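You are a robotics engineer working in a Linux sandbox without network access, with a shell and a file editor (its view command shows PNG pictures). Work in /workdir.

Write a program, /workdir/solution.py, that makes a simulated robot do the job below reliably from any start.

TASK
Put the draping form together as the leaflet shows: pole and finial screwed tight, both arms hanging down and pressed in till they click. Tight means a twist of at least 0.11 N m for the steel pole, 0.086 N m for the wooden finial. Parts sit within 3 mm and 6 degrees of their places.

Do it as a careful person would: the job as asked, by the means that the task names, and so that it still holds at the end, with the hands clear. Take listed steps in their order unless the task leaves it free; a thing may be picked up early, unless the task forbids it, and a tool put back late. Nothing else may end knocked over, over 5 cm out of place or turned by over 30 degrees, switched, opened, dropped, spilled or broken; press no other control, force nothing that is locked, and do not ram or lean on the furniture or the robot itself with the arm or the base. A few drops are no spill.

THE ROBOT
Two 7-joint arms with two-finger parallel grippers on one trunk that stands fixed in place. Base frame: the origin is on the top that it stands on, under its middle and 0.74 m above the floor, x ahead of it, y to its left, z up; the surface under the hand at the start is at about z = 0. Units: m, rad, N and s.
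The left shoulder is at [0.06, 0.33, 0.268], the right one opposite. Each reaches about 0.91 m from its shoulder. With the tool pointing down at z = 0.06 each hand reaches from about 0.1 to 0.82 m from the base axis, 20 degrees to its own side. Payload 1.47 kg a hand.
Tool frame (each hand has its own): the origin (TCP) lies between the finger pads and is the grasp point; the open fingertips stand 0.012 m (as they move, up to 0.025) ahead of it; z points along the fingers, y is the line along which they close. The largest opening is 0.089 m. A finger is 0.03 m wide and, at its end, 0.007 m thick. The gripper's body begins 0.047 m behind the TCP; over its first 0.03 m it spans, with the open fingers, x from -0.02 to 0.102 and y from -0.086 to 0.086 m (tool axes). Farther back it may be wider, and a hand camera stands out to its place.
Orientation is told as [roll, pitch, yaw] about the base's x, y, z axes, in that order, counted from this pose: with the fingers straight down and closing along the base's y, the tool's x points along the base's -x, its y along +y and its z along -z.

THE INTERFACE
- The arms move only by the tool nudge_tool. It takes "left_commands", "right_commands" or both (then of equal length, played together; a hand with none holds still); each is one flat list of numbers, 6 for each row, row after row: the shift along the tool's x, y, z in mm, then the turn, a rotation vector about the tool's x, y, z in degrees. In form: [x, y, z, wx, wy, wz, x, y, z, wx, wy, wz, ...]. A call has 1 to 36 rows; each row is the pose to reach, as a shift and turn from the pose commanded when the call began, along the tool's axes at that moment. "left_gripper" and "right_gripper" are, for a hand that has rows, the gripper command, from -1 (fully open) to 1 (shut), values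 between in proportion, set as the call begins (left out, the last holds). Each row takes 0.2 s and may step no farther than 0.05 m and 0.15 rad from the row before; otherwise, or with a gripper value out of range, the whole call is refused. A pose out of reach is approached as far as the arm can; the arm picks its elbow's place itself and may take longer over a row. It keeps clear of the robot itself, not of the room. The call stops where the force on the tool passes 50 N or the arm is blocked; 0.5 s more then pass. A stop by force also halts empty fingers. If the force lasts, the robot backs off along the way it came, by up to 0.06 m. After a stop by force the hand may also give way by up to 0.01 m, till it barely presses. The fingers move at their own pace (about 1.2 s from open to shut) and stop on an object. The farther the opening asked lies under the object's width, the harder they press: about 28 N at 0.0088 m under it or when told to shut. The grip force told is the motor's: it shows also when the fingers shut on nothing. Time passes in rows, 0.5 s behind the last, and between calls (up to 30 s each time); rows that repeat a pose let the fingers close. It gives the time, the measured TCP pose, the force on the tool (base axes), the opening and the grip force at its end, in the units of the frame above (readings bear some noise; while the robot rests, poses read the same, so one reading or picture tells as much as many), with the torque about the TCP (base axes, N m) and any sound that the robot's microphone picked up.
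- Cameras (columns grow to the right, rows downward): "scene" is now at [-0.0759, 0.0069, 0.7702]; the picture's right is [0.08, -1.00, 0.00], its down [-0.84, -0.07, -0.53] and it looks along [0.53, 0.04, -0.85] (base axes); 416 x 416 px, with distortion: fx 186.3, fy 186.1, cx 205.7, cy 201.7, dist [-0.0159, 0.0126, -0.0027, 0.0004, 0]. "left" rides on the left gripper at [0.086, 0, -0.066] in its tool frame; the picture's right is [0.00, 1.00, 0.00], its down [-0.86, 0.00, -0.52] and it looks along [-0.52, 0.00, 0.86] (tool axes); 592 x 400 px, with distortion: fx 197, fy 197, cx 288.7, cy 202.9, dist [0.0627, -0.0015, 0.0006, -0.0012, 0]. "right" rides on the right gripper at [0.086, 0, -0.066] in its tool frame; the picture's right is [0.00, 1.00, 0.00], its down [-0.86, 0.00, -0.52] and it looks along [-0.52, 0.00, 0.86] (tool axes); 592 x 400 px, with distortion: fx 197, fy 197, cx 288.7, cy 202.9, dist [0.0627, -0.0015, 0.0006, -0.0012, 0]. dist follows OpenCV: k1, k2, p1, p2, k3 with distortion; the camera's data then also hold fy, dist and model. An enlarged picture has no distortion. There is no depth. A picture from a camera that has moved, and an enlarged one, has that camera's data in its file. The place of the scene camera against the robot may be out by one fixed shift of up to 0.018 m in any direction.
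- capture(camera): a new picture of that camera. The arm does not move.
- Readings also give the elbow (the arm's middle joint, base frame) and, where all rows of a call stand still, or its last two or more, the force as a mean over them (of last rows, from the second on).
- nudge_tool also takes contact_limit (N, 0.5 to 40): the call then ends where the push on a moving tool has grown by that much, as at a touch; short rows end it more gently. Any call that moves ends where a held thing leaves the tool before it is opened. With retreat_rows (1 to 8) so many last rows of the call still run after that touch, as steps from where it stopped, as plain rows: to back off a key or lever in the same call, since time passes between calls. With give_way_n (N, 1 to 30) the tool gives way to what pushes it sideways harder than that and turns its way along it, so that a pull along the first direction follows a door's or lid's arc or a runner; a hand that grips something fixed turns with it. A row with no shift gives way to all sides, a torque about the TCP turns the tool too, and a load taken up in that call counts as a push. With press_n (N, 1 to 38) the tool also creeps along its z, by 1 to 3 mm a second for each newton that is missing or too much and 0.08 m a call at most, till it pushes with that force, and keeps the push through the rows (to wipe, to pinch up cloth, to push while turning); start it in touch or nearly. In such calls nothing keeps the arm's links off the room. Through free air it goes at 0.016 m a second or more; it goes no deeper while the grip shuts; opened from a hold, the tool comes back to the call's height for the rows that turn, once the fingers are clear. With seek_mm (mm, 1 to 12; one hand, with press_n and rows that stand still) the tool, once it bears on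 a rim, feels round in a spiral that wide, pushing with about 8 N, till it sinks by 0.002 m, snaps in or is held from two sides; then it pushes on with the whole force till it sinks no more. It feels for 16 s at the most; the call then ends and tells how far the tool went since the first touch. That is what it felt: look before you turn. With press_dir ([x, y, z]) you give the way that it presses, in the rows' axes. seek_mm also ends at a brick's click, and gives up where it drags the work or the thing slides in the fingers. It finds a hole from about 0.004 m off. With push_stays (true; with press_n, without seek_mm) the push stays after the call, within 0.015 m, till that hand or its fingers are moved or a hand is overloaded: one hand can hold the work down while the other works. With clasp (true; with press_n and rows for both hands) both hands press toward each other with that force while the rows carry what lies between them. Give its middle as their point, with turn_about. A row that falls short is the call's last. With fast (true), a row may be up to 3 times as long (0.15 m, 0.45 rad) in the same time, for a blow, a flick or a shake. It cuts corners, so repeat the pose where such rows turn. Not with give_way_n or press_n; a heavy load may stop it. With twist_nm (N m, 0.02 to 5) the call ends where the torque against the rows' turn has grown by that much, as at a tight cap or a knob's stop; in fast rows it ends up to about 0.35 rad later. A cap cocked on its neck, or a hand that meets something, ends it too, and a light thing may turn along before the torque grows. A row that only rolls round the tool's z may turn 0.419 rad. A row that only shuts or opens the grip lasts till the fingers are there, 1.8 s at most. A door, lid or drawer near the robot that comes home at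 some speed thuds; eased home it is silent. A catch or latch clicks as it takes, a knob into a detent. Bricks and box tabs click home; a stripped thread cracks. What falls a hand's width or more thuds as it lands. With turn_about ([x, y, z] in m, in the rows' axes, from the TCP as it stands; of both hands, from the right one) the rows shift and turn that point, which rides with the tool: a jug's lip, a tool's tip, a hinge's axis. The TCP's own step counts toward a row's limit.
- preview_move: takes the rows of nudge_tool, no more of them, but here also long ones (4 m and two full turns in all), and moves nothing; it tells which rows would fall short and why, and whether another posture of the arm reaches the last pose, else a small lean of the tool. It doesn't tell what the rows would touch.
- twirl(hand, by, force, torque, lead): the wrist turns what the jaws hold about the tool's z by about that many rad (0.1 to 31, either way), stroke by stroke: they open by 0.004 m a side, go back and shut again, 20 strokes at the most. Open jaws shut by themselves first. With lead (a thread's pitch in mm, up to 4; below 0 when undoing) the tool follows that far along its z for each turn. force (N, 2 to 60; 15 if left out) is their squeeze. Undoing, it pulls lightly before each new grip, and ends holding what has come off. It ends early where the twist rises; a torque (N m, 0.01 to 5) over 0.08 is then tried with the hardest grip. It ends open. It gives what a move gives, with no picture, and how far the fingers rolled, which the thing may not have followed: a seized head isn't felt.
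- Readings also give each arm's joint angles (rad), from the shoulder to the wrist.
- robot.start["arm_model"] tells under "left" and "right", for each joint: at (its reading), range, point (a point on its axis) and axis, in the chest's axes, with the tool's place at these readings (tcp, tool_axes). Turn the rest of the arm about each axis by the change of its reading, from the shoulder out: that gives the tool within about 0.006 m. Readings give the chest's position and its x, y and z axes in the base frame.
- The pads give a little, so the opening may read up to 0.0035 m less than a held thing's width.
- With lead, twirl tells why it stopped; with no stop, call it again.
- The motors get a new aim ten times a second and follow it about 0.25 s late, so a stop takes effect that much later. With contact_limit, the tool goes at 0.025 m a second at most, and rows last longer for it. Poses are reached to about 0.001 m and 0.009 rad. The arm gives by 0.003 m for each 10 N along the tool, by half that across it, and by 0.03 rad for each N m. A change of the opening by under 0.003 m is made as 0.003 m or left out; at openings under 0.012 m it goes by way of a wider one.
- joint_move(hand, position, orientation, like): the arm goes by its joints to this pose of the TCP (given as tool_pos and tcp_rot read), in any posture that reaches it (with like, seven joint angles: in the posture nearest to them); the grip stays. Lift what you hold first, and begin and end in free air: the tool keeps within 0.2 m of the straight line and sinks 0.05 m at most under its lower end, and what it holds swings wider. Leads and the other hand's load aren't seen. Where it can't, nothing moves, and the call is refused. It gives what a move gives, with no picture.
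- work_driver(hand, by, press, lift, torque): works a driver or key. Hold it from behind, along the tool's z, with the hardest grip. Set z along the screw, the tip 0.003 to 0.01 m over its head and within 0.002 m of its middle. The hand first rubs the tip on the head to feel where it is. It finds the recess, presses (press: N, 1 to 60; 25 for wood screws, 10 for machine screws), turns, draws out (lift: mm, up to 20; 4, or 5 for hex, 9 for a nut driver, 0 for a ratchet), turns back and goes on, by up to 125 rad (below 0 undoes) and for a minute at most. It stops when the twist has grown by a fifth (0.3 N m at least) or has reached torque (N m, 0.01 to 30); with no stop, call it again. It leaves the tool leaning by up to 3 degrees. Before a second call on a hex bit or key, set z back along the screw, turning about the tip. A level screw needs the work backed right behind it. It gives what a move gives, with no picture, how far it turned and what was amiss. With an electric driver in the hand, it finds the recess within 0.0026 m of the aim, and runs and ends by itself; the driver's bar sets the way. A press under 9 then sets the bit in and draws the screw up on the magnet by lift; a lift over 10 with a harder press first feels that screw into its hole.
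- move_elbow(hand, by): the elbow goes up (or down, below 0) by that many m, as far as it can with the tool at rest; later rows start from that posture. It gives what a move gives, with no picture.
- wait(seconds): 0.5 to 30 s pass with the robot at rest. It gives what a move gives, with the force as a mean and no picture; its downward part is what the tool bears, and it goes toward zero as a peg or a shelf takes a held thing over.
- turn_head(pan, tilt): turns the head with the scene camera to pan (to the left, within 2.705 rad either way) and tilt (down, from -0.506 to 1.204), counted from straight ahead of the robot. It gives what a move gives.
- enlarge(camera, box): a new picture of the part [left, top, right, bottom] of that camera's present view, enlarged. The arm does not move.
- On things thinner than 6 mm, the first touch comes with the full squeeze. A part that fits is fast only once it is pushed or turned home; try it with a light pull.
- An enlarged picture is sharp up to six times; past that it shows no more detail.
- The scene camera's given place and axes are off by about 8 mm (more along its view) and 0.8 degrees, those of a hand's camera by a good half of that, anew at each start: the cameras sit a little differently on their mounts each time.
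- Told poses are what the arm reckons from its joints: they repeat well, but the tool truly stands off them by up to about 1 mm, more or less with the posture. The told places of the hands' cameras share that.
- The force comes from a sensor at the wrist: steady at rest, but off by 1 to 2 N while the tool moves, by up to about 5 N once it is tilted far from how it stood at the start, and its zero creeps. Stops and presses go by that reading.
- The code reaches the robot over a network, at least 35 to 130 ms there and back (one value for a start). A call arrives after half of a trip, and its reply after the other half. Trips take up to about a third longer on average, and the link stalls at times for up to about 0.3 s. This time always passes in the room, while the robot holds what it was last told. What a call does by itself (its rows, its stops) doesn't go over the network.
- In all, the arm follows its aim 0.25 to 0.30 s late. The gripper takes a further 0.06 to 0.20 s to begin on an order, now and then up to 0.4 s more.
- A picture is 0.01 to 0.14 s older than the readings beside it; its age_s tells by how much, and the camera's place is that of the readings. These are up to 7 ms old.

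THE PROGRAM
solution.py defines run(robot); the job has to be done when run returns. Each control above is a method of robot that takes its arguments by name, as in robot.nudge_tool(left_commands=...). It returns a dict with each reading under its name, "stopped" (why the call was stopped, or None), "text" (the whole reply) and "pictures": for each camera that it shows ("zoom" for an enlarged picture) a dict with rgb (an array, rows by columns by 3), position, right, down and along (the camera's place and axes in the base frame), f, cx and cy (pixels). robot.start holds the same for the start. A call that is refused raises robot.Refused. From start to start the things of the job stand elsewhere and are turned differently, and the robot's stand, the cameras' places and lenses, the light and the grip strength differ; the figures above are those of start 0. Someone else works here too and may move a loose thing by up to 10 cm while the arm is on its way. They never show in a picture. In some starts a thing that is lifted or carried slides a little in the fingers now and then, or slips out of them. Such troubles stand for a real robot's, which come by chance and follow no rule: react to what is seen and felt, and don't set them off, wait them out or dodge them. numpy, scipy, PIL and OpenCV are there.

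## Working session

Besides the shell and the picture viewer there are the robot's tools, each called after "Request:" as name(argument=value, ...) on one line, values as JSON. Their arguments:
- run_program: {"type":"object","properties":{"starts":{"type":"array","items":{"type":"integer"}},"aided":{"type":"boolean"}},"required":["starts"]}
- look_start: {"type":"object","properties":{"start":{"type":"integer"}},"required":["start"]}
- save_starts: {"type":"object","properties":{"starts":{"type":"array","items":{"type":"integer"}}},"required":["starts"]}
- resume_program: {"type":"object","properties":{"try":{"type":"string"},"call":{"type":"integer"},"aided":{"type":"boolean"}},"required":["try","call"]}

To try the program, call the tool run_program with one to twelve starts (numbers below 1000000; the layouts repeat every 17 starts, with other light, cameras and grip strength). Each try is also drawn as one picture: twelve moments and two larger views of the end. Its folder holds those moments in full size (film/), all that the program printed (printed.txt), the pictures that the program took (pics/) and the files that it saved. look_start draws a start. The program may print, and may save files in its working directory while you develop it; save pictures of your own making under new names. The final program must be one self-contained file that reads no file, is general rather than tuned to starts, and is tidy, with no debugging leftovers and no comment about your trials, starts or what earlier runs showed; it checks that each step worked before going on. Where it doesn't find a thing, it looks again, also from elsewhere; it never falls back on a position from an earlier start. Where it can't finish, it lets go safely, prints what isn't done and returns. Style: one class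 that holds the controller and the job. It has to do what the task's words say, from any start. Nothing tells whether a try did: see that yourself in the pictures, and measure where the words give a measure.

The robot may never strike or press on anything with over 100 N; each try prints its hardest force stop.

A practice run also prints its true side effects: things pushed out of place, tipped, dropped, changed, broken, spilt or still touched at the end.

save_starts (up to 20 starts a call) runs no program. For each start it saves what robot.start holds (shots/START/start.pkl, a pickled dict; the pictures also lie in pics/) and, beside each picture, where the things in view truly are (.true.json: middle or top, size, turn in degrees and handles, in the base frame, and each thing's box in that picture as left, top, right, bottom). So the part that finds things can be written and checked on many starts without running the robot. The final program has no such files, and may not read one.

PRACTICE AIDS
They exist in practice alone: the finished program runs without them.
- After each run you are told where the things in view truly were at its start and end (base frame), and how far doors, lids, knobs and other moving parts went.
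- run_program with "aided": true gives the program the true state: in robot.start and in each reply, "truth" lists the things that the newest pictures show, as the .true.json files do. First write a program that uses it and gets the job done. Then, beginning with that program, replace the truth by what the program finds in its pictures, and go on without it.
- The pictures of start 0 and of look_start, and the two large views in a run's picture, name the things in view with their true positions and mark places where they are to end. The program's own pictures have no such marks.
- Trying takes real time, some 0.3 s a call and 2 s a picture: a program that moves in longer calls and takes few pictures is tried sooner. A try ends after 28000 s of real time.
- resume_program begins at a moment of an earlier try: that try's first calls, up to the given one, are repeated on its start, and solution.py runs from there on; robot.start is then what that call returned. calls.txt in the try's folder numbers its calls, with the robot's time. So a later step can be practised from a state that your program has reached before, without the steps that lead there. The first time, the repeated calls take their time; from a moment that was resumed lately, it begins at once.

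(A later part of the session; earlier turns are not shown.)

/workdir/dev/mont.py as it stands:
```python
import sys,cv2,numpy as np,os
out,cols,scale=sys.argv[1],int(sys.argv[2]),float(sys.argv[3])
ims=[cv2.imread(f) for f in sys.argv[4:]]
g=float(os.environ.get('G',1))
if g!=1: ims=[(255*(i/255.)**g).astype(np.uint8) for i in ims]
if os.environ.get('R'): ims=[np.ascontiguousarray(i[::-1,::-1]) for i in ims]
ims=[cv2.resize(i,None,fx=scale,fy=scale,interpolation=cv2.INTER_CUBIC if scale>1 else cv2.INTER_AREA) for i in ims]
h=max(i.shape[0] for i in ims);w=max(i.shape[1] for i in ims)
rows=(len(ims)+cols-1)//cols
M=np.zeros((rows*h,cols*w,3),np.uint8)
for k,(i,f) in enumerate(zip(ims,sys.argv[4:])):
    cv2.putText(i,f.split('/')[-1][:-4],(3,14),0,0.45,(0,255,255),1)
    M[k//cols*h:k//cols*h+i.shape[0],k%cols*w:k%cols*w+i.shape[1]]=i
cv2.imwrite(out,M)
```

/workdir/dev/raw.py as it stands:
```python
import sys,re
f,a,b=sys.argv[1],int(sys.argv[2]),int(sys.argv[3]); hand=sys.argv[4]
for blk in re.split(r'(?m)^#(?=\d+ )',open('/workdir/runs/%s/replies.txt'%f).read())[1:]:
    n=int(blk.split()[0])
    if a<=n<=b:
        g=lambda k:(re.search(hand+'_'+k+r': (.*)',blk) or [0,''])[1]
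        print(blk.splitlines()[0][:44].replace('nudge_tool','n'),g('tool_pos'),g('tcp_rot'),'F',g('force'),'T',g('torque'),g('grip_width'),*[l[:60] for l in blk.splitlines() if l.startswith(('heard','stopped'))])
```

```bash
cd /workdir; cat src/30_vision.py src/35_finding.py | head -c 29000
```

```text
    # ---- Pictures ----

    def view_of(self, camera, picture):
        """A picture without distortion, with the camera's pose and the state of both hands."""
        fx, fy = picture['f'], picture.get('fy', picture['f'])
        lens = np.array([[fx, 0, picture['cx']], [0, fy, picture['cy']], [0, 0, 1]])
        rgb = np.asarray(picture['rgb'])
        if picture.get('dist') is not None:
            rgb = cv2.undistort(rgb, lens, np.array(picture['dist'], float))
        return SimpleNamespace(
            camera=camera, rgb=rgb, lens=lens, told=frame(picture['position'], picture['along'], picture['down']),
            tools={hand: self.tool(hand) for hand in HANDS}, openings={hand: self.opening(hand) for hand in HANDS},
            balls=self.robot_balls(camera))

    def robot_balls(self, camera):
        """Centres and radii of the balls round as much of the robot as can block this camera's view."""
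        balls = [self.standing_balls(hand, balls=HAND_BALLS[:0 if hand == camera else None]) for hand in HANDS]
        balls.append((np.array([(0, 0, .04), (.03, 0, .09), (-.01, 0, .14)]), np.array([.058, .045, .04])))
        return [np.concatenate(field) for field in zip(*balls)]

    def capture(self, camera):
        self.lenses[camera] = self.call('capture', camera=camera)['pictures'][camera]
        return self.view_of(camera, self.lenses[camera])

    def eye(self, view):
        return view.told @ self.mounts[view.camera]

    @staticmethod
    def pixels(lens, points):
        """Where points given in the camera's frame appear."""
        return (points @ lens.T)[..., :2] / np.maximum(points[..., 2:], 1e-4)

    def zoom(self, camera, points, margin=0.008):
        """An enlarged picture that holds these points."""
        start = self.lenses[camera]
        told = (frame(start['position'], start['along'], start['down']) if camera == 'scene'
                else self.tool(camera) @ HAND_CAMERA)
        seen = place(inverse(told @ self.mounts[camera]), np.reshape(points, (-1, 3)))
        spots = start['f'] * seen[:, :2] / np.maximum(seen[:, 2:], 0.01) + (start['cx'], start['cy'])
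        size = np.array(np.shape(start['rgb'])[1::-1])
        span = np.ptp(spots, axis=0) + 2 * margin * start['f'] / max(seen[:, 2].mean(), 0.05)
        half = size * np.clip((span / size).max(), 1 / 6, 0.9) / 2
        middle = np.clip((spots.min(axis=0) + spots.max(axis=0)) / 2, half, size - half)
        corners = np.rint(np.r_[middle - half, middle + half]).astype(int).tolist()
        return self.view_of(camera, self.call('enlarge', camera=camera, box=corners)['pictures']['zoom'])

    def panorama(self, camera, points, scale):
        """A picture that holds these points, enlarged by the scale and pieced together from as many tiles as that takes."""
        whole = self.capture(camera)
        size = np.array(whole.rgb.shape[1::-1])
        spots = self.pixels(whole.lens, place(inverse(self.eye(whole)), points))
        low, high = np.clip([spots.min(axis=0), spots.max(axis=0)], 0, size).astype(int)
        lens = np.diag([scale, scale, 1.0]) @ (whole.lens - np.outer((*low, 0), Z))
        canvas = tuple(((high - low) * scale).astype(int).tolist())
        rgb = cv2.warpPerspective(whole.rgb, lens @ inverse(whole.lens), canvas)
        tile = (size / scale).astype(int)
        counts = np.ceil((high - low) / (tile - 3)).astype(int)
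        for left in np.linspace(low[0], high[0] - tile[0], counts[0]):
            for top in np.linspace(low[1], high[1] - tile[1], counts[1]):
                corner = np.clip((left, top), 0, size - tile).astype(int)
                piece = self.view_of(camera, self.call(
                    'enlarge', camera=camera, box=np.r_[corner, corner + tile].tolist())['pictures']['zoom'])
                warp = lens @ whole.told[:3, :3].T @ piece.told[:3, :3] @ inverse(piece.lens)
                cv2.warpPerspective(piece.rgb, warp, canvas, rgb, borderMode=cv2.BORDER_TRANSPARENT)
        whole.rgb, whole.lens = rgb, lens
        return whole

    # ---- Fitting shapes to pictures ----

    @staticmethod
    def hidden(points, triangles, slack=0.8 * MM):
        """Which points, given in the camera's frame, lie behind one of the triangles."""
        first, second, third = triangles.transpose(1, 0, 2)
        sides = np.stack([np.cross(first, second), np.cross(second, third), np.cross(third, first)])
        volume = (sides[0] * third).sum(axis=1)
        sides, volume = sides[:, volume < -1e-14], volume[volume < -1e-14]
        ranges = np.linalg.norm(points, axis=1, keepdims=True)
        shares = (points / ranges) @ sides.transpose(0, 2, 1)
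        return ((shares.max(axis=0) < 0) & (shares.sum(axis=0) * (ranges - slack) < volume)).any(axis=1)

    def behind_robot(self, view, points):
        """Which points, given in the camera's frame, lie behind the robot's arms."""
        centres = place(inverse(self.eye(view)), view.balls[0])
        ranges = np.linalg.norm(points, axis=1, keepdims=True)
        along = (points / ranges) @ centres.T
        return (((centres ** 2).sum(axis=1) - along ** 2 < view.balls[1] ** 2) & (along > 0) & (along < ranges)).any(axis=1)

    def outline(self, view, skin, pose, screens=(), spacing=5):
        """Points along the visible edges of a skin whose pose is given in the camera's frame.

        Gives the edge and the share along it for each point, and the edge's normal in the picture."""
        edges = skin.edges
        sight = place(inverse(pose), np.zeros(3)) - edges[:, :2].mean(axis=1)
        facing = np.einsum('eka,ea->ek', edges[:, 2:], unit(sight))
        ends = place(pose, edges[:, :2])
        chosen = np.flatnonzero(((facing[:, 0] * facing[:, 1] < 0) | (skin.sharp & (facing.min(axis=1) > 0.12)))
                                & (ends[:, :, 2].min(axis=1) > 0.02))
        spots = self.pixels(view.lens, ends[chosen])
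        lengths = np.minimum(np.linalg.norm(spots[:, 1] - spots[:, 0], axis=1), 2000)
        marks = np.arange(spacing / 2, lengths.sum(), spacing)
        index = np.searchsorted(np.cumsum(lengths), marks)
        edge, share = chosen[index], 1 - (np.cumsum(lengths)[index] - marks) / lengths[index]
        normals = unit(spots[index, 1] - spots[index, 0])[:, ::-1] * (1, -1)
        points = ends[edge, 0] + share[:, None] * (ends[edge, 1] - ends[edge, 0])
        at = self.pixels(view.lens, points)
        keep = np.flatnonzero(((at > 4) & (at < np.array(view.rgb.shape[1::-1]) - 5)).all(axis=1))
        keep = keep[~self.hidden(points[keep], np.concatenate([place(pose, skin.triangles), *screens]))
                    & ~self.behind_robot(view, points[keep])]
        return edge[keep], share[keep], normals[keep]

    @staticmethod
    def slopes(view, blur):
        """The picture's colour gradients at one scale."""
        cache = view.__dict__.setdefault('slopes', {})
        if blur not in cache:
            smooth = cv2.GaussianBlur(np.sqrt(view.rgb.astype(np.float32)), (0, 0), blur)
            cache[blur] = [cv2.Sobel(smooth, cv2.CV_32F, 1 - axis, axis, scale=blur / 8) for axis in range(2)]
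        return cache[blur]

    def contrast(self, view, spots, normals, blur):
        """How sharply the colour changes along the normals at these places (points by tries by 2)."""
        spots = spots.astype(np.float32)
        across, down = (cv2.remap(slope, spots[..., 0], spots[..., 1], cv2.INTER_LINEAR) for slope in self.slopes(view, blur))
        return np.linalg.norm(across * normals[:, None, :1] + down * normals[:, None, 1:], axis=2)

    def find_edges(self, view, spots, normals, reach):
        """For each place, the way along its normal to the best edge within reach, and that edge's weight."""
        steps = np.arange(-reach - 1, reach + 1.1, 0.5)
        strength = self.contrast(view, spots[:, None] + steps[:, None] * normals[:, None], normals,
                                 1.0 if reach < 8 else 1.6)
        left, middle, right = strength[:, :-2], strength[:, 1:-1], strength[:, 2:]
        merit = np.sqrt(middle) * ((middle >= left) & (middle > right)) * np.exp(-(steps[1:-1] / reach) ** 2)
        pick = np.arange(len(spots)), merit.argmax(axis=1)
        offset = 0.25 * (right - left)[pick] / np.maximum((2 * middle - left - right)[pick], 1e-6)
        weight = np.clip((middle[pick] - 0.05) / 0.15, 0, 1) * (merit[pick] > 0)
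        return steps[1:-1][pick[1]] + np.clip(offset, -0.25, 0.25), weight

    def screens(self, view, without=()):
        """Triangles, in the camera's frame, of both grippers and of all known things but those named."""
        inward = inverse(self.eye(view))
        loads = {load[0]: view.tools[hand] @ load[1] for hand, load in self.held.items() if load}
        triangles = [place(inward @ pose, self.kind(name).skin.triangles)
                     for name, pose in {**self.things, **loads}.items() if pose is not None and name not in without]
        for hand in HANDS:
            half, tip = view.openings[hand] / 2 / MM, fingertip_reach(view.openings[hand]) / MM
            skins = [slab((-23, -52, -160), (23, 52, -46))] + [
                slab(low, high, turn(Z * angle)) for angle in (0, np.pi) for low, high in (
                    ((-16.5, half - 1, tip - 45), (16.5, half + 8.5, tip + 1.2)),
                    ((-16.5, half, tip - 45), (16.5, half + 16, tip - 8)),
                    ((-15, half * 0.4, -60), (15, half + 30, tip - 40)))]
            triangles.append(place(inward @ view.tools[hand], joined(*skins).triangles))
        return triangles

    def guess(self, name, pose, spread, hand=None, pivot=None):
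        """A thing to be fitted. Its pose is in the base frame, or in the tool frame of the hand that holds it.

        The spread tells how far it may be off: along the pivot's axes in mm, and about them in degrees."""
        kind = self.kind(name)
        return SimpleNamespace(names=[name], skin=kind.skin, pose=pose, hand=hand, score=0.0, worst=0.0, count=0,
                               spread=np.array(spread) * np.repeat((MM, DEG), 3),
                               pivot=shift(place(pose, kind.middle)) if pivot is None else pivot)

    def joint_guess(self, things, spread):
        """Several things, given with their poses, to be fitted as one; the guess has the pose of the first."""
        name, pose = next(iter(things.items()))
        guess = self.guess(name, pose, spread)
        guess.names = list(things)
        guess.skin = joined(*[moved(self.kind(name).skin, inverse(pose) @ things[name]) for name in things])
        return guess

    def fit(self, views, guesses, reaches=(14, 8, 4, 2.5), camera=None):
        """Moves the guesses, and the named camera on its mount, until their outlines lie on the pictures' edges.

        Each guess gets its new pose and, as its score, the share of its outline that has an edge under it;
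        worst is that share in the picture that agrees least."""
        spread = np.concatenate([guess.spread for guess in guesses]
                                + [np.repeat((5 * MM, 0.6 * DEG), 3) * (camera is not None)])
        free = np.flatnonzero(spread > 0)
        state = np.zeros(len(free))
        screens = [self.screens(view, [name for guess in guesses for name in guess.names]) for view in views]

        def unpack(state):
            full = np.zeros(len(spread))
            full[free] = state * spread[free]
            moves = [shift(move[:3]) @ turn(move[3:]) for move in full.reshape(-1, 6)]
            poses = [guess.pivot @ move @ inverse(guess.pivot) @ guess.pose for guess, move in zip(guesses, moves)]
            inward = [inverse(self.eye(view) @ moves[-1] if view.camera == camera else self.eye(view)) for view in views]
            return poses, moves[-1], [[eye @ (view.tools[guess.hand] @ pose if guess.hand else pose)
                                       for guess, pose in zip(guesses, poses)] for view, eye in zip(views, inward)]

        def misses(state):
            seen = unpack(state)[2]
            return np.concatenate([(self.pixels(views[v].lens, place(seen[v][g], points)) * normals).sum(axis=1) - goal
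                                   for v, g, points, normals, goal in marks])

        for reach in reaches:
            marks, weights = [], []
            for v, (view, poses) in enumerate(zip(views, unpack(state)[2])):
                bodies = [place(pose, guess.skin.triangles) for guess, pose in zip(guesses, poses)]
                for g, guess in enumerate(guesses):
                    edge, share, normals = self.outline(view, guess.skin, poses[g], bodies[:g] + bodies[g + 1:] + screens[v])
                    if len(edge):
                        ends = guess.skin.edges[edge]
                        points = ends[:, 0] + share[:, None] * (ends[:, 1] - ends[:, 0])
                        spots = self.pixels(view.lens, place(poses[g], points))
                        offset, weight = self.find_edges(view, spots, normals, reach)
                        marks.append((v, g, points, normals, (spots * normals).sum(axis=1) + offset))
                        weights.append(weight)
            if not marks:
                return
            weights = np.concatenate(weights)
            for _ in range(4):
                miss = misses(state)
                jacobian = np.array([misses(state + 1e-3 * step) - miss for step in np.eye(len(free))]).T / 1e-3
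                trust = 0.2 * weights / (1 + (miss / (0.3 * reach)) ** 2) ** 2
                state -= np.linalg.solve(jacobian.T @ (trust[:, None] * jacobian) + np.eye(len(free)),
                                         jacobian.T @ (trust * miss) + state)
        hits = np.split(weights * (np.abs(misses(state)) < 1.5), np.cumsum([len(mark[2]) for mark in marks])[:-1])
        poses, mount, _ = unpack(state)
        for g, guess in enumerate(guesses):
            own = [part for part, mark in zip(hits, marks) if mark[1] == g]
            guess.pose, guess.count = poses[g], sum(map(len, own))
            guess.score = sum(map(np.sum, own)) / max(guess.count, 1)
            guess.worst = min([part.mean() for part in own if len(part) > 20], default=guess.score)
        if camera is not None:
            self.mounts[camera] = self.mounts[camera] @ mount

    def best_fit(self, views, guesses, reaches=(20, 14, 8, 4, 2.5)):
        """Fits rival guesses one by one and gives the one that the most edges speak for."""
        for guess in guesses:
            self.fit(views, [guess], reaches)
        return max(guesses, key=lambda guess: guess.count * (guess.score - 0.35))

    def polish(self, views, guess):
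        """Fits a guess closely. An arm looks much the same on whichever side it lies, so all are tried."""
        rolls = AROUND if guess.names[0].startswith('arm') else [0]
        return self.best_fit(views, [SimpleNamespace(**{**vars(guess), 'pose': guess.pose @ LIMB @ turn(Z * roll) @ inverse(LIMB)})
                                     for roll in rolls], (30, 20, 14, 8, 4, 2.5))

    # ---- Looking ----

    @staticmethod
    def lookouts(target, distances, elevations, azimuths, rolls=(0, np.pi)):
        """Tool poses from which the hand's camera faces the target."""
        poses = []
        for distance in distances:
            for elevation in elevations:
                for azimuth in azimuths:
                    along = heading(azimuth) * np.cos(elevation) - Z * np.sin(elevation)
                    camera = frame(target - distance * along, along, heading(azimuth) * np.sin(elevation) + Z * np.cos(elevation))
                    poses += [camera @ turn(Z * roll) @ inverse(HAND_CAMERA) for roll in rolls]
        return np.array(poses)

    def obstruction(self, hand, tools, target, radius, ignoring=()):
        """For each tool pose, how much stands between the hand's camera and a ball round the target."""
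        eyes = (tools @ HAND_CAMERA)[:, :3, 3]
        shares = np.linspace(0.05, 0.97, 20)
        points = eyes[:, None] + shares[:, None] * (target - eyes)[:, None]
        scenery = self.scenery()
        clear = self.distances(points, scenery)[:, :, ~np.isin(scenery.names, ('table', 'unseen', *ignoring))].min(axis=2)
        balls = self.hand_balls(self.opening(OTHER[hand]))[0]
        centres, radii, _ = self.arm_balls(OTHER[hand], self.joints(OTHER[hand])[None], balls)
        clear = np.minimum(clear, (self.gaps(points, centres[0]) - radii).min(axis=2))
        return np.where(clear.min(axis=1) > 0, np.maximum(1 - clear / (radius * shares), 0).sum(axis=1), np.inf)

    def move_camera(self, hand, target, radius, lookouts, ignoring, penalties=0):
        """Takes the hand's camera to the best of the lookouts; tells whether any was within reach."""
        penalties = penalties + 8 * self.obstruction(hand, lookouts, target, min(radius / 2, 0.03), ignoring)
        lookouts, penalties = lookouts[np.isfinite(penalties)], penalties[np.isfinite(penalties)]
        if not len(lookouts) or self.go_to_best(hand, lookouts[:, None], [self.situation(hand)], penalties) is None:
            return False
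        self.rest(hand)
        return True

    def look_at(self, hand, target, radius, *choices):
        """The hand's picture of a target from the best of some lookouts, or None."""
        return self.zoom(hand, target, radius) if self.move_camera(hand, target, radius, *choices) else None

    def look_from_near(self, target, size, margin, ignoring, across=None, elevations=(45, 60, 75)):
        """A free hand's picture of a target, or None; with across, from about a quarter turn round from that view."""
        lookouts = self.lookouts(target, (size + 0.17, size + 0.25, size + 0.36), np.array(elevations) * DEG, AROUND)
        eyes = lookouts @ HAND_CAMERA
        penalties = 8 * np.linalg.norm(eyes[:, :3, 3] - target, axis=1)
        if across is not None:
            penalties += 8 * (eyes[:, :3, 2] @ across.told[:3, 2]) ** 2
        for hand in sorted(HANDS, key=lambda hand: np.linalg.norm(self.arms[hand].points[0] - target)):
            if self.held[hand] is None:
                self.park(OTHER[hand])
                view = self.look_at(hand, target, size + margin, lookouts, ignoring, penalties)
                if view is not None:
                    return view
        return None

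    def calibrate(self, hand):
        """Finds how the hand's camera really sits on its mount, from pictures of the foot all round."""
        self.park(OTHER[hand])
        target, views = place(self.things['foot'], (0, 0, .02)), []
        for distance, elevation, azimuth in ((.24, 65, 0), (.24, 65, 90), (.24, 65, 180), (.24, 65, 270),
                                             (.19, 30, 300), (.19, 30, 60), (.15, 50, 180)):
            lookouts = self.lookouts(target, [distance], [elevation * DEG, (elevation + 12) * DEG],
                                     (azimuth + np.arange(-40, 41, 10)) * DEG, rolls=[0])
            views.append(self.look_at(hand, target, .08, lookouts, ['foot']))
        views = [view for view in views if view is not None]
        self.mounts[hand] = np.eye(4)
        foot = self.guess('foot', self.things['foot'], (8, 8, .2, 0, 0, 0))
        self.fit(views, [foot], (40, 30, 20, 14, 8, 4, 2.5), camera=hand)
        self.note('calibrated', hand, len(views), foot.score, foot.pose[:3, 3], self.mounts[hand][:3, 3] / MM, rotation_vector(self.mounts[hand]) / DEG)
        if foot.score < 0.6 or len(views) < 3:
            self.mounts[hand] = np.eye(4)
            raise Setback(f'the {hand} camera could not be checked against the foot')
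        self.things['foot'] = foot.pose


    # ---- Finding things ----

    @staticmethod
    def likeness(view, colour):
        """How near each pixel comes to a colour, from 0 to 1. The bluest part of the picture is taken for the table."""
        if not hasattr(view, 'tints'):
            red, green, blue = np.log(cv2.GaussianBlur(view.rgb.astype(np.float32), (0, 0), 0.8) + 4).transpose(2, 0, 1)
            tints = np.dstack([red - green, blue - green, green])
            view.tints = tints - np.median(tints[blue - red >= np.percentile(blue - red, 75)], axis=0)
        middle, spread = np.array(COLOURS[colour], np.float32)
        return 1 / (1 + ((((view.tints - middle) / spread) ** 2).sum(axis=2) / 5) ** 3)

    def sample(self, view, image, points, outside=0.0):
        """The values of an image of this view where these points of the room appear."""
        spots = self.pixels(view.lens, place(inverse(self.eye(view)), points)).clip(-9, 9999)
        return ndimage.map_coordinates(image, np.moveaxis(spots, -1, 0)[::-1], order=0, cval=outside)

    def covered(self, view, names=()):
        """The part of a picture that the robot or one of the named things takes up."""
        mask, inward = np.zeros(view.rgb.shape[:2], np.uint8), inverse(self.eye(view))
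        ball = unit(np.random.default_rng(0).normal(size=(150, 3)))
        clouds = [centre + radius * ball for centre, radius in zip(*view.balls)]
        for cloud in clouds + [place(self.things[name], self.kind(name).points) for name in names]:
            cloud = place(inward, cloud)
            if cloud[:, 2].min() > 0.02:
                cv2.fillConvexPoly(mask, cv2.convexHull(self.pixels(view.lens, cloud).astype(np.int32)), 1)
        return mask > 0

    def find_table(self, view):
        """Finds the table's top. The room's walls run along its far edge and its right one."""
        votes = np.where(self.covered(view), 0, (self.likeness(view, 'table') > 0.5) - 0.15).astype(np.float32)
        steps = np.arange(-1.3, 1.3, 0.01)
        grid = np.dstack([*np.meshgrid(steps, steps), np.zeros((len(steps),) * 2)])
        best = -np.inf
        for angle in np.arange(-140, -39, 1.5) * DEG:
            sums = cv2.boxFilter(self.sample(view, votes, place(turn(Z * angle), grid)), -1,
                                 tuple(np.rint(TABLE_SIZE / 0.01).astype(int).tolist()), borderType=cv2.BORDER_CONSTANT)
            if sums.max() > best:
                best, self.table = sums.max(), turn(Z * angle) @ shift(grid.reshape(-1, 3)[sums.argmax()])
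        right, far = TABLE_SIZE / 2
        self.walls = [box((-2, far, 0), (2, 2, 2), self.table), box((right + 0.05, -2, 0), (2, 2, 2), self.table)]

    def on_table(self, spots, margin=0.0):
        return (np.abs(place(inverse(self.table), spots)[..., :2]) < TABLE_SIZE / 2 - margin).all(axis=-1)

    def attitudes(self, name):
        """All the ways in which a thing can rest on the table with its middle over the origin."""
        kind, poses = self.kind(name), []
        for rest in kind.rests:
            span = kind.period if abs(rest[2, 2]) > 0.999 else 2 * np.pi
            reach = np.linalg.norm(place(rest, kind.points - kind.middle)[:, :2], axis=1).max()
            count = int(span * reach / (2.5 * kind.grain)) + 1
            poses += [self.resting(name, turn(Z * span * index / count) @ rest, np.zeros(3)) for index in range(count)]
        return poses

    def colour_map(self, view, name, scale):
        """Where a picture looks like a thing; what is known to be something else is left undecided.

        Bare steel has little colour of its own, so it has to stand out from what is round it as well."""
        colour = self.kind(name).colour
        likeness = self.likeness(view, colour)
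        if colour == 'steel':
            around = cv2.medianBlur(view.rgb, 2 * int(np.clip(0.02 * scale, 2, 60)) + 1)
            step = np.log(cv2.GaussianBlur(view.rgb.astype(np.float32), (0, 0), 0.8) + 4) - np.log(around + np.float32(4))
            likeness *= 1 - np.exp(-((step[..., 0] - step[..., 2]) / 0.13) ** 2 - (step[..., 1] / 0.22) ** 2)
        others = [other for other, pose in self.things.items() if pose is not None and other != name
                  and self.kind(other).colour in (colour, 'paper') and self.kind(other).colour != 'steel']
        return np.where(self.covered(view, others), 0.2, likeness).astype(np.float32)

    def placements(self, view, name, colours, spots, blur):
        """Poses at these spots of the table in which a thing matches the colours and the edges, the best first."""
        kind, inward, found = self.kind(name), inverse(self.eye(view)), []
        soft = cv2.GaussianBlur(cv2.dilate(colours, np.ones((int(blur) + 1,) * 2)), (0, 0), blur / 2)
        wide = cv2.dilate(soft, np.ones((int(blur * (1 + 2 * kind.radius / kind.grain)),) * 2))
        spots = spots[self.sample(view, wide, spots + kind.middle[2] * Z * (len(kind.rests) == 1)) > 0.4]
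        for attitude in self.attitudes(name):
            left = spots
            for number, least in ((3, 0.15), (12, 0.25), (48, 0.3)):
                shade = self.sample(view, soft, left[:, None] + place(attitude, kind.samples[:number]), 0.2).mean(axis=1)
                left, shade = left[shade > least], shade[shade > least]
            for _ in range(3):
                if not len(left):
                    break
                best = left[shade.argmax()]
                near = np.linalg.norm(left - best, axis=1) < 0.08
                tried = np.flatnonzero(near)[np.argsort(-shade[near])[:200]]
                edge, share, normals = self.outline(view, kind.skin, inward @ shift(best) @ attitude, spacing=3 * blur)
                if len(edge) > 8:
                    ends = place(attitude, kind.skin.edges[edge, :2])
                    points = place(inward, (ends[:, 0] + share[:, None] * (ends[:, 1] - ends[:, 0]))[:, None] + left[tried])
                    contrast = self.contrast(view, self.pixels(view.lens, points), normals, blur)
                    merit = shade[tried] * np.minimum(contrast / 0.4, 1).mean(axis=0)
                    found.append((merit.max(), shift(left[tried[merit.argmax()]]) @ attitude))
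                left, shade = left[~near], shade[~near]
        return [pose for _, pose in sorted(found, key=lambda item: -item[0])]

    def search(self, view, name, middle=(0.3, 0, 0), reach=0.75):
        """Guesses at where a thing lies within reach of a point of the table, the best first."""
        kind = self.kind(name)
        scale = view.lens[0, 0] / np.linalg.norm(self.eye(view)[:3, 3] - middle)
        blur = float(np.clip(np.rint(0.6 * kind.grain * scale), 1, 12))
        colours = self.colour_map(view, name, scale)
        steps = np.arange(-reach, reach, kind.grain)
        spots = np.stack(np.meshgrid(steps + middle[0], steps + middle[1], [0]), -1).reshape(-1, 3)
        guesses = []
        for pose in self.perches(view, name) or self.placements(view, name, colours, spots[self.on_table(spots, 0.04)], blur):
            rivals = [guess for guess in guesses
                      if np.linalg.norm(place(guess.pose, kind.middle) - place(pose, kind.middle)) < 0.6 * kind.radius]
            if len(guesses) < 12 and len(rivals) < 4 and all(
                    np.linalg.norm(rotation_vector(inverse(rival.pose) @ pose)) > 0.5 for rival in rivals):
                guesses.append(self.loose_guess(name, pose))
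        for guess in guesses:
            self.fit([view], [guess], [max(step * blur, 2.5) for step in (4, 2.5, 1.5, 0.8, 0)])
            guess.merit = guess.score * self.distinctness(view, guess, colours, blur) * self.likelihood(guess)
        return sorted(guesses, key=lambda guess: -guess.merit)

    def distinctness(self, view, guess, colours, blur):
        """How much more a picture has a thing's colour within the guess's outline than just outside it."""
        kind, inward = self.kind(guess.names[0]), inverse(self.eye(view)) @ guess.pose
        mask = np.zeros(colours.shape, np.uint8)
        corners = self.pixels(view.lens, place(inward, kind.points)).clip(-9999, 9999)
        cv2.fillConvexPoly(mask, cv2.convexHull(corners.astype(np.int32)), 1)
        rim = cv2.dilate(mask, np.ones((int(8 * blur) + 1,) * 2)) > cv2.dilate(mask, np.ones((int(2 * blur) + 1,) * 2))
        inside = self.sample(view, cv2.dilate(colours, np.ones((3, 3))), place(guess.pose, kind.samples), 0.2).mean()
        return np.sqrt(max(inside - colours[rim].sum() / max(rim.sum(), 1), 0))

    def likelihood(self, guess):
        """Less than one for a part that lies otherwise than such parts are laid out."""
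        return 1 if guess.names[0].split()[0] in ('arm', 'finial') or guess.pose[2, 2] > 0.99 else 0.8

    def perches(self, view, name):
        """The pose of the pole on a peg of its block, as a list that is empty unless the picture shows it there."""
        if name != 'pole' or self.things.get('block') is None:
            return []
        pole = self.best_fit([view], [self.loose_guess(name, self.things['block'] @ shift(along, 0, .016))
                                      for along in (-.03, .03)], (14, 8, 4, 2.5))
        return [pole.pose] * int(pole.score > 0.5 and pole.count > 15)

    def loose_guess(self, name, pose):
        """A guess for a thing that rests on the table."""
        kind = self.kind(name)
        if name.startswith('arm'):
        
```

```bash
cd /workdir; cat src/30_vision.py src/35_finding.py | tail -c +29001
```

```text
    return self.guess(name, pose, (5, 5, .3, 12, 0, 4), pivot=shift(place(pose @ LIMB, (0, 0, -.075))) @ turn(Z * bearing((pose @ LIMB)[:3, 2])))
        upright = abs(pose[2, 2]) > 0.99
        return self.guess(name, pose, (kind.grain / MM * 2,) * 2 + ((.3, 0, 0, 5 * (kind.period > 0)) if upright else (.5, 3, 3, 8)))

    def overview(self, vantage, scale=3):
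        """A picture of the table from the head, or of a part of it from a hand held high; None if there is none."""
        if vantage not in self.overviews:
            camera, spot = vantage
            for hand in HANDS:
                if hand != camera:
                    self.park(hand)
            if spot is None:
                view = self.panorama(camera, [(x, y, z) for x in (0, .75) for y in (-.6, .6) for z in (0, .27)], scale)
            else:
                view = None if self.held[camera] else self.look_at(
                    camera, np.array(spot), .25, self.lookouts(np.array(spot), (.48, .54), np.array([62, 74, 86]) * DEG, AROUND), THINGS)
            self.overviews[vantage] = view
        return self.overviews[vantage]

    def locate(self, names):
        """Looks for things all over the table: from the head, and from the hands for as long as one is in doubt."""
        merits = dict.fromkeys(names, 0.35)
        self.things.update(dict.fromkeys(names))
        self.lost |= set(names)
        for vantage in VANTAGES:
            doubtful = [name for name in names if merits[name] < 0.6]
            view = self.overview(vantage) if doubtful else None
            for name in doubtful if view is not None else ():
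                for guess in self.search(view, name)[:1]:
                    self.note('  located', vantage[0], name, guess.merit, guess.pose[:3, 3])
                    if guess.merit > merits[name]:
                        merits[name], self.things[name] = guess.merit, guess.pose
        self.lost -= set(names)

    def confirmed(self, view, name):
        """A thing's pose as fitted anew to a picture, and whether the picture agrees with it; None if it can't tell."""
        guess = self.loose_guess(name, self.things[name])
        self.fit([view], [guess], (14, 8, 4, 2.5))
        return guess.pose, None if guess.count < 12 or 0.3 < guess.score < 0.55 else guess.score > 0.3

    def loose(self):
        return [name for name in THINGS if self.things.get(name) is not None and name not in self.form]

    def align_head(self):
        """Finds how the head's camera really sits, from the foot as a hand's camera has measured it."""
        view = self.overview(VANTAGES[0])
        for seen in self.search(view, 'foot', self.things['foot'][:3, 3], 0.07)[:1]:
            self.mounts['scene'] = inverse(view.told) @ shift((self.things['foot'] - seen.pose)[:3, 3]) @ self.eye(view)
            self.fit([view], [self.guess('foot', self.things['foot'], np.zeros(6))], camera='scene')

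    def survey(self):
        """Finds the table and all that is on it, and checks the cameras against each other."""
        self.find_table(self.capture('scene'))
        self.lost, self.overviews = set(THINGS), {}
        for hand in HANDS:
            self.slide(hand, Z * max(0.45 - self.tool(hand)[2, 3], 0), step=0.04)
        self.call('turn_head', pan=0, tilt=1.0)
        self.lenses['scene'] = self.call('capture', camera='scene')['pictures']['scene']
        self.locate(['foot'])
        if self.things['foot'] is None:
            raise Setback('the foot was not found')
        middle = self.things['foot'][:3, 3]
        view = self.look_from_near(middle, 0.16, 0, ['foot'])
        for guess in self.search(view, 'foot', middle, 0.07)[:1] if view is not None else ():
            self.things['foot'] = guess.pose
            self.align_head()
        self.locate(THINGS[1:])
        self.mark('located')
        if any(self.things[name] is None for name in ('leaflet', 'torso', 'pole', 'cage')):
            raise Setback('not all of the tall things were found')
        for hand in HANDS:
            self.calibrate(hand)
        self.align_head()
        self.locate(THINGS[1:])

    def refresh(self):
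        """Checks in a new picture from the head that all is where it was, and looks for what is not."""
        self.overviews = {}
        view = self.overview(VANTAGES[0], scale=2)
        self.overviews = {}
        form = self.form_guess((6, 6, .5, 0, 0, 0))
        self.fit([view], [form])
        moved = [name for name in THINGS if name not in self.form and self.holder(name) is None
                 and (self.things[name] is None or self.confirmed(view, name)[1] is False)]
        self.note('refresh', form.score, form.count, (form.pose - self.things['foot'])[:3, 3] / MM, moved)
        if form.count > 30 and form.score < 0.3:
            self.find_form()
        self.locate(moved)

    def find_form(self):
        stack = {name: self.things.pop(name) for name in self.form}
        self.locate(['foot'])
        found = self.things['foot']
        self.things.update(stack)
        if found is None:
            raise Setback('the foot was not found')
        self.move_form(found)

    def inspect(self, name):
        """Measures from close by, and from two sides, where a loose thing is and how it lies."""
        kind, views, guesses = self.kind(name), [], []
        if self.things[name] is None:
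            raise Setback(f'the {name} was not found')
        for reach in (0.12, 0.04):
            middle = place(self.things[name], kind.middle)
            view = self.look_from_near(middle, kind.radius, 0.8 * reach - 0.01, [name, 'block'], *views)
            if view is None:
                break
            if not views:
                self.update_neighbours(view, name)
            views.append(view)
            guesses += [guess for guess in self.search(view, name, middle * (1, 1, 0), reach)[:4] if guess.merit > 0.2]
            if not guesses:
                break
            self.things[name] = guesses[0].pose
        for guess in guesses:
            guess.spread[2] = 5 * MM if name in ('finial', 'pole') else guess.spread[2]
            self.fit(views, [guess], (30, 20, 14, 8, 4, 2.5))
        best = max(guesses, key=lambda guess: (guess.score + guess.worst) * self.likelihood(guess), default=None)
        best = best and self.polish(views, best)
        self.note('inspected', name, np.array([guess.score for guess in guesses] + [0]), best and best.worst, best and best.pose[:3, 3], best and best.pose[:3, 2])
        self.things[name] = best.pose if best is not None and best.worst > 0.4 else None
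        if self.things[name] is None:
            raise Setback(f'the {name} is not where it was')

    def update_neighbours(self, view, name):
        """Takes from a close picture of one thing what it shows of the others."""
        for other in self.loose():
            pose, agreed = self.confirmed(view, other)
            if agreed and other != name:
                self.things[other] = pose
            elif (name, other) == ('pole', 'block'):
                for guess in self.search(view, other, pose[:3, 3], 0.12)[:1]:
                    self.things[other] = guess.pose if guess.merit > 0.5 else self.things[other]
```

```bash
cd /workdir; grep -h "] load " runs/027_*/log.txt | awk '{print $5,$6,$7}' | sort | awk '{a[$1]=a[$1]" "$2; if($1=="arm") b=b" "$3} END{for(k in a) if(k!="arm") print k, a[k]; print "arm", b}'; cat dev/sum.py; cat dev/sh.sh; cat dev/build.py
```

```text
finial  0.4311 0.493 0.5686 0.752 0.8108 0.8259 0.839 0.8684 0.8716 0.8885 0.8943 0.8992 0.8996 0.9121 0.9216 0.9227 0.9352 0.957 0.9576 0.9661 0.9669 0.9714 0.9741 0.9755 0.9802 0.984 0.9892 0.9896 0.9905 0.9915 0.9923 1
pole  0.7909 0.8319 0.8585 0.8598 0.8606 0.8733 0.9029 0.9136
plate  0.6659 0.6707 0.6708 0.6765 0.7033 0.7266 0.7335 0.7359 0.7727 0.7816 0.783
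ring  0.3364 0.5779 0.5898 0.6047 0.607 0.6538 0.7076 0.7731 0.8324
torso  0.7324 0.7532 0.7789 0.8058 0.8173 0.8375 0.8504 0.8676
cage  0.7885 0.801 0.8278 0.8424 0.8512 0.8559 0.9025 0.9251
arm  0.4455 0.4495 0.804 0.8254 0.8584 0.8655 0.8857 0.9189 0.9351 0.9484 0.3956 0.4178 0.4821 0.4883 0.5588 0.5666 0.8956 0.9086
import sys,glob,re,os
# usage: sum.py RUNPREFIX  -> one short story per try
for d in sorted(glob.glob('/workdir/runs/'+sys.argv[1]+'*')):
    for f in sorted(glob.glob(d+'/**/log.txt',recursive=True)):
        L=open(f).read().splitlines(); out=[]
        for l in L:
            m=re.match(r'\[(\d+) #(\d+) c(\d+)\] (.*)',l)
            if not m: out.append(l[-150:]); continue
            t,n,c,w=m.groups()
            if w.startswith('MARK step'): out.append('s%s@%s'%(w[9:],n))
            elif w.startswith(('SETBACK','REFUSED','STRAYED','Traceback')): out.append('\n   #%s %s'%(n,w[:110] if w.startswith('SETB') else w[:60]))
            elif w.startswith(('pressed','trued','collar','finial twists')): out.append('\n   #%s %s\n  '%(n,w[:170]))
        print(os.path.dirname(f)[14:],'t=%s cpu=%s calls=%s:'%(t,c,n),' '.join(out))
f() { awk -v a=$2 -v b=$3 '{n=substr($2,2)+0; if (n>=a && n<=b) print}' /workdir/runs/$1/log.txt | grep -v "  best\|MARK\|  option\|squeeze\|relax" | sed 's/^\[[0-9]* //; s/ c[0-9]*\]//' | cut -c1-150; }
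m() { d=/workdir/runs/$1; c=$2; s=$3; shift 3; fs=(); for p in "$@"; do fs+=($d/fit_$p*); done; python3 /workdir/dev/mont.py /tmp/a.png $c $s "${fs[@]}"; }
import sys,glob,base64,zlib
parts=[open(f).read() for f in sorted(glob.glob('/workdir/src/*.py'))]
s=''.join(parts)
open('/workdir/dev/job.py','w').write(s)
for f in sys.argv[1:]:
    s+='\n\n'+('STATE=%r\n'%base64.b64encode(zlib.compress(open(f,'rb').read())) if f.endswith('.pkl') else open(f).read())
open('/workdir/solution.py','w').write(s)
compile(s,'solution.py','exec')
```

```bash
cd /workdir; source dev/sh.sh; f 027_start56 110 200; python3 dev/raw.py 027_start56 124 128 left | cut -c1-220;  python3 dev/raw.py 027_start56 124 128 right | cut -c1-220
```

```text
#114 load finial 0.752 125 [0.64 -2.17 0.33] [-0.32 -0.50 1.19]
#115 set down finial -0.3091 [-0.1 0.4 -0.1] [0.8632 0.4769 0.1658]
#118 close look finial 0.8655 0.8655 159 [1.95 -0.25 -1.31]
#118 tilt finial 78.87
#123 close look finial 0.9741 0.9741 155 [0.0838 0.1561 0.2514]
#125 close look finial 0.9666 0.96 304 [0.1182 0.0754 0.1873]
#127 SETBACK making room the fingers met something on their way to the finial
#134 refresh 0.8793 58 [-0.2013 0.0373 0.0049] []
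#143 inspected finial [0.8535 0.3631 0.3507 0.2845 0.8489 0.3996 0.373 0.326 0] 0.8216 [0.4044 0.0218 0.0085] [0.8582 0.4773 0.1888]
#143 tilt finial 79.12
#149 close look finial 0.9628 0.9628 155 [-0.2202 -0.5617 -0.0585]
#151 close look finial 0.7718 0.7665 305 [0.5176 0.5452 0.7266]
#153 SETBACK making room the fingers met something on their way to the finial
#160 refresh 0.9089 58 [-0.327 0.2357 0.0064] []
#169 inspected finial [0.8712 0.3589 0.42 0.2152 0.8773 0.3463 0.3506 0.4324 0] 0.8568 [0.4043 0.0218 0.0086] [0.8582 0.4774 0.1887]
#169 tilt finial 79.12
#174 close look finial 0.9718 0.9718 156 [-0.2395 -0.344 -0.1383]
#176 close look finial 0.9475 0.9304 304 [0.2934 0.0207 0.4144]
#180 closed finial 0.0265 27.5 [0.1 0.6 0.8] [0.4433 -0.8556 -0.5266]
#182 load finial 0.5686 114 [1.80 3.43 -2.18] [-6.24 -0.90 -10.34]
#182 SETBACK making room no place was found for the finial
#189 refresh 0.9104 58 [-0.2402 0.2042 0.006] []
#193 load finial 1 92 [-1.43 -3.98 1.83] [5.16 0.38 8.94]
#194 set down finial 0.1554 [0 0.5 0] [0.1766 0.969 0.1727]
#197 close look finial 0.9488 0.9488 155 [-1.25 0.50 -0.43]
124 n {} [0.4271, 0.0345, 0.0662] [0.0, -0.346, -2.634] F [0.3, 0.4, -0.1] T [-0.08, 0.05, 0.0] 0.0381
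125 enlarge {'camera': 'left', 'box': [226,    F  T  
126 n {} [0.4272, 0.0348, 0.0611] [0.012, -0.342, -2.646] F [0.1, 0.4, 0.1] T [-0.07, 0.03, 0.01] 0.0381
127 n {'contact_limit': 5} [0.4272, 0.0346, 0.0442] [0.012, -0.34, -2.644] F [-0.1, 0.2, -0.3] T [-0.04, 0.02, 0.0] 0.0381 stopped in row 5 (left hand): the force on the tool changed 
128 n {'contact_limit': 10} [0.4267, 0.0344, 0.1069] [0.014, -0.34, -2.646] F [0.2, 0.5, -0.2] T [-0.07, 0.05, 0.01] 0.0381
124 n {} [0.201, -0.5589, 0.4998] [-0.002, -0.002, 1.571] F [0.3, -0.5, 0.4] T [0.07, 0.05, 0.0] 0.0888
125 enlarge {'camera': 'left', 'box': [226,    F  T  
126 n {} [0.201, -0.5589, 0.4998] [-0.002, -0.002, 1.571] F [0.3, -0.5, 0.3] T [0.07, 0.05, 0.0] 0.0888
127 n {'contact_limit': 5} [0.201, -0.5589, 0.4998] [-0.002, -0.002, 1.571] F [0.2, -0.5, 0.3] T [0.06, 0.03, 0.0] 0.0888 stopped in row 5 (left hand): the force on the tool changed 
128 n {'contact_limit': 10} [0.201, -0.5589, 0.4998] [-0.002, -0.002, 1.571] F [0.3, -0.5, 0.3] T [0.08, 0.04, 0.0] 0.0888
```

```bash
cd /workdir; source dev/sh.sh; ls runs/027_start56 | head -30; m 027_start56 3 0.8 0123 0125 0149 0151 0174 0176; cat dev/tools.py | head -40
```

```text
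calls.txt
film
film.png
fit_0017_001_s.jpg
fit_0020_002_s.jpg
fit_0020_003_s.jpg
fit_0020_004_0.jpg
fit_0020_005_s.jpg
fit_0020_006_s.jpg
fit_0020_007_s.jpg
fit_0020_008_s.jpg
fit_0020_009_s.jpg
fit_0020_010_s.jpg
fit_0020_011_s.jpg
fit_0020_012_s.jpg
fit_0020_013_s.jpg
fit_0020_014_s.jpg
fit_0024_015_s.jpg
fit_0027_016_s.jpg
fit_0051_017_0.jpg
fit_0051_017_1.jpg
fit_0051_017_2.jpg
fit_0051_017_3.jpg
fit_0051_017_4.jpg
fit_0051_017_5.jpg
fit_0051_017_6.jpg
fit_0082_018_0.jpg
fit_0082_018_1.jpg
fit_0082_018_2.jpg
fit_0082_018_3.jpg
import sys,pickle,json,time
sys.path.insert(0,'/workdir/dev')
exec(open('/workdir/dev/job.py').read()); exec(open('/workdir/dev/devbase.py').read())
def offline(s=9):
    st=pickle.load(open(f'/workdir/shots/{s%17}/start.pkl','rb')); st['truth']=json.load(open(f'/workdir/shots/{s%17}/pics/000_scene.true.json'))['things']
    return Dev(SimpleNamespace(start=st))
Dev.saving=False
def sheet(ims,cols,out='/workdir/dev/a.png',sc=1):
    h=max(i.shape[0] for i in ims);w=max(i.shape[1] for i in ims)
    M=np.zeros(((len(ims)+cols-1)//cols*h,cols*w,3),np.uint8)
    for k,i in enumerate(ims): M[k//cols*h:k//cols*h+i.shape[0],k%cols*w:k%cols*w+i.shape[1]]=i
    cv2.imwrite(out,cv2.resize(M,None,fx=sc,fy=sc,interpolation=cv2.INTER_AREA) if sc!=1 else M)
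def section(j,view,T,r0,r1,z0,z1,k,grid=5,label='',side=None):
    """picture laid on the plane through the z axis of T that faces the camera; mm, k px per mm"""
    eye=j.eye(view); c=place(inverse(T),eye[:3,3]); x=unit(np.cross(Z,c)) if side is None else side
    rs=np.arange(r0,r1,1/k); zs=np.arange(z1,z0,-1/k)
    pts=(rs[None,:,None]*x+zs[:,None,None]*Z)*MM
    uv=j.pixels(view.lens,place(inverse(eye)@T,pts)).astype('f')
    im=cv2.remap(bright(view.rgb),uv[...,0],uv[...,1],cv2.INTER_CUBIC); ov=im.copy()
    for r in np.arange(np.ceil(r0/grid)*grid,r1,grid):
        cv2.line(ov,(int((r-r0)*k),0),(int((r-r0)*k),9999),(0,255,255),1)
        if r%(2*grid)==0: cv2.putText(im,'%d'%r,(int((r-r0)*k)-6,len(zs)-3),0,.35,(0,0,255),1)
    for z in np.arange(np.ceil(z0/grid)*grid,z1,grid):
        cv2.line(ov,(0,int((z1-z)*k)),(9999,int((z1-z)*k)),(0,255,255),1)
        if z%(2*grid)==0: cv2.putText(im,'%d'%z,(0,int((z1-z)*k)+3),0,.35,(0,0,255),1)
    im=cv2.addWeighted(im,.8,ov,.2,0); cv2.putText(im,label+' el%.0f'%(90-angle_between(c-Z*(z0+z1)/2*MM,Z)/DEG),(25,12),0,.4,(255,255,255),1)
    return im

def rec(run,call):
    import glob
    w,st=pickle.load(open('/workdir/runs/%s/rec_%04d.pkl'%(run,call),'rb'))
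    j=Dev.__new__(Dev); vars(j).update(st); j.saving=False; j.random=np.random.default_rng(0); j.overviews={}; j.hints={h:j.joints(h) for h in HANDS}; j.aims={h:j.tool(h) for h in HANDS}
    w=dict(w); w['rgb']=cv2.imdecode(w.pop('jpg'),1)
    return j,SimpleNamespace(**w)
def calls(run,pat):
    import re
    return [int(m.group(1)) for l in open('/workdir/runs/%s/log.txt'%run) if (m:=re.match(r'\[\d+ #(\d+) c\d+\] '+pat,l))]
def sheet(ims,cols,out='/tmp/a.png',scale=1):
    ims=[cv2.resize(i,None,fx=scale,fy=scale,interpolation=cv2.INTER_AREA) for i in ims]
    h=max(i.shape[0] for i in ims);w=max(i.shape[1] for i in ims)
```

View /tmp/a.png

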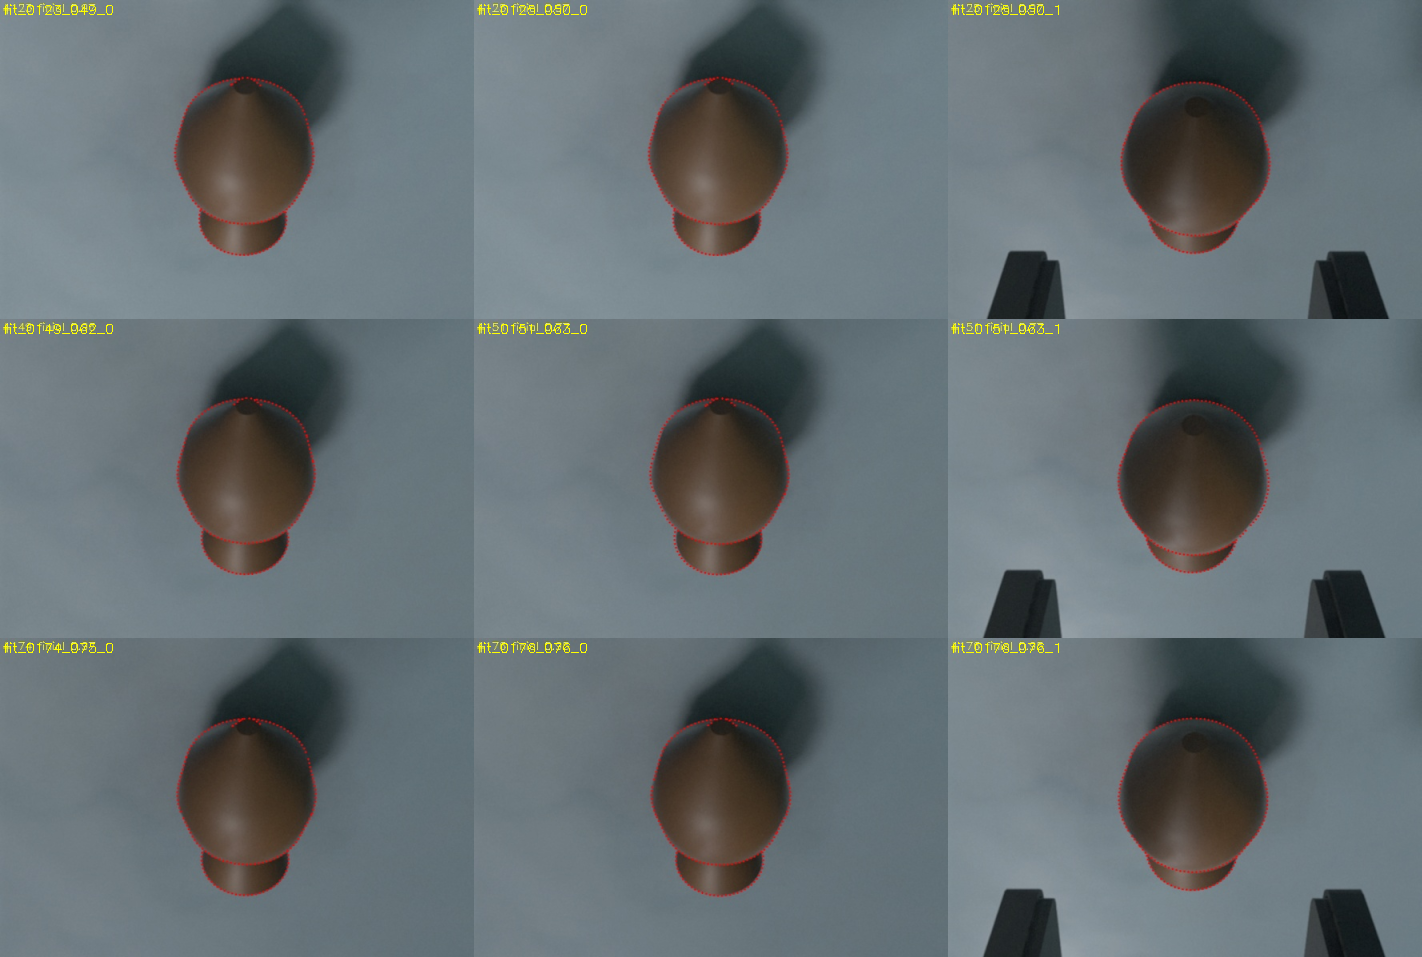

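```bash
cd /workdir; grep -A14 "^#127 \|^#153 " runs/027_start56/replies.txt | cut -c1-260 | grep -v right_; grep -h "the force on the tool changed" runs/027_*/replies.txt | cut -c1-200 | sort | uniq -c | sort -rn | head -30
```

```text
#127 nudge_tool {'contact_limit': 5}
time_s: 178.2
left_tool_pos: [0.4272, 0.0346, 0.0442]
left_tcp_rot: [0.012, -0.34, -2.644]
left_force: [-0.1, 0.2, -0.3]
left_torque: [-0.04, 0.02, 0.0]
left_grip_width: 0.0381
left_finger_force: 0.1
left_joint angles: [0.168, 0.433, 0.414, 2.089, 0.182, 0.819, 0.923]
left_elbow: [0.2209, 0.2818, 0.5141]
--
#153 nudge_tool {'contact_limit': 5}
time_s: 212.8
left_tool_pos: [0.4285, 0.034, 0.0391]
left_tcp_rot: [0.0, -0.325, -2.634]
left_force: [0.4, 0.2, 0.1]
left_torque: [-0.03, 0.08, 0.0]
left_grip_width: 0.0381
left_finger_force: 0.1
left_joint angles: [0.113, 0.461, 0.476, 2.086, 0.108, 0.803, 0.99]
left_elbow: [0.228, 0.2869, 0.51]
      6 stopped in row 4 (left hand): the force on the tool changed by as much as was asked; the commanded pose now lies on the row's line, as far along as the tool got
      4 stopped in row 7 (left hand): the force on the tool changed by as much as was asked; the commanded pose now lies on the row's line, as far along as the tool got
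      4 stopped in row 6 (left hand): the force on the tool changed by as much as was asked; the commanded pose now lies on the row's line, as far along as the tool got
      4 stopped in row 5 (left hand): the force on the tool changed by as much as was asked; the commanded pose now lies on the row's line, as far along as the tool got
      2 stopped in row 8 (right hand): the force on the tool changed by as much as was asked; the commanded pose now lies on the row's line, as far along as the tool got
      2 stopped in row 6 (right hand): the force on the tool changed by as much as was asked; the commanded pose now lies on the row's line, as far along as the tool got
      2 stopped in row 5 (right hand): the force on the tool changed by as much as was asked; the commanded pose now lies on the row's line, as far along as the tool got
      1 stopped in row 9 (left hand): the force on the tool changed by as much as was asked; the commanded pose now lies on the row's line, as far along as the tool got
      1 stopped in row 8 (left hand): the force on the tool changed by as much as was asked; the commanded pose now lies on the row's line, as far along as the tool got
      1 stopped in row 7 (right hand): the force on the tool changed by as much as was asked; the commanded pose now lies on the row's line, as far along as the tool got
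      1 stopped in row 13 (right hand): the force on the tool changed by as much as was asked; the commanded pose now lies on the row's line, as far along as the tool got
```

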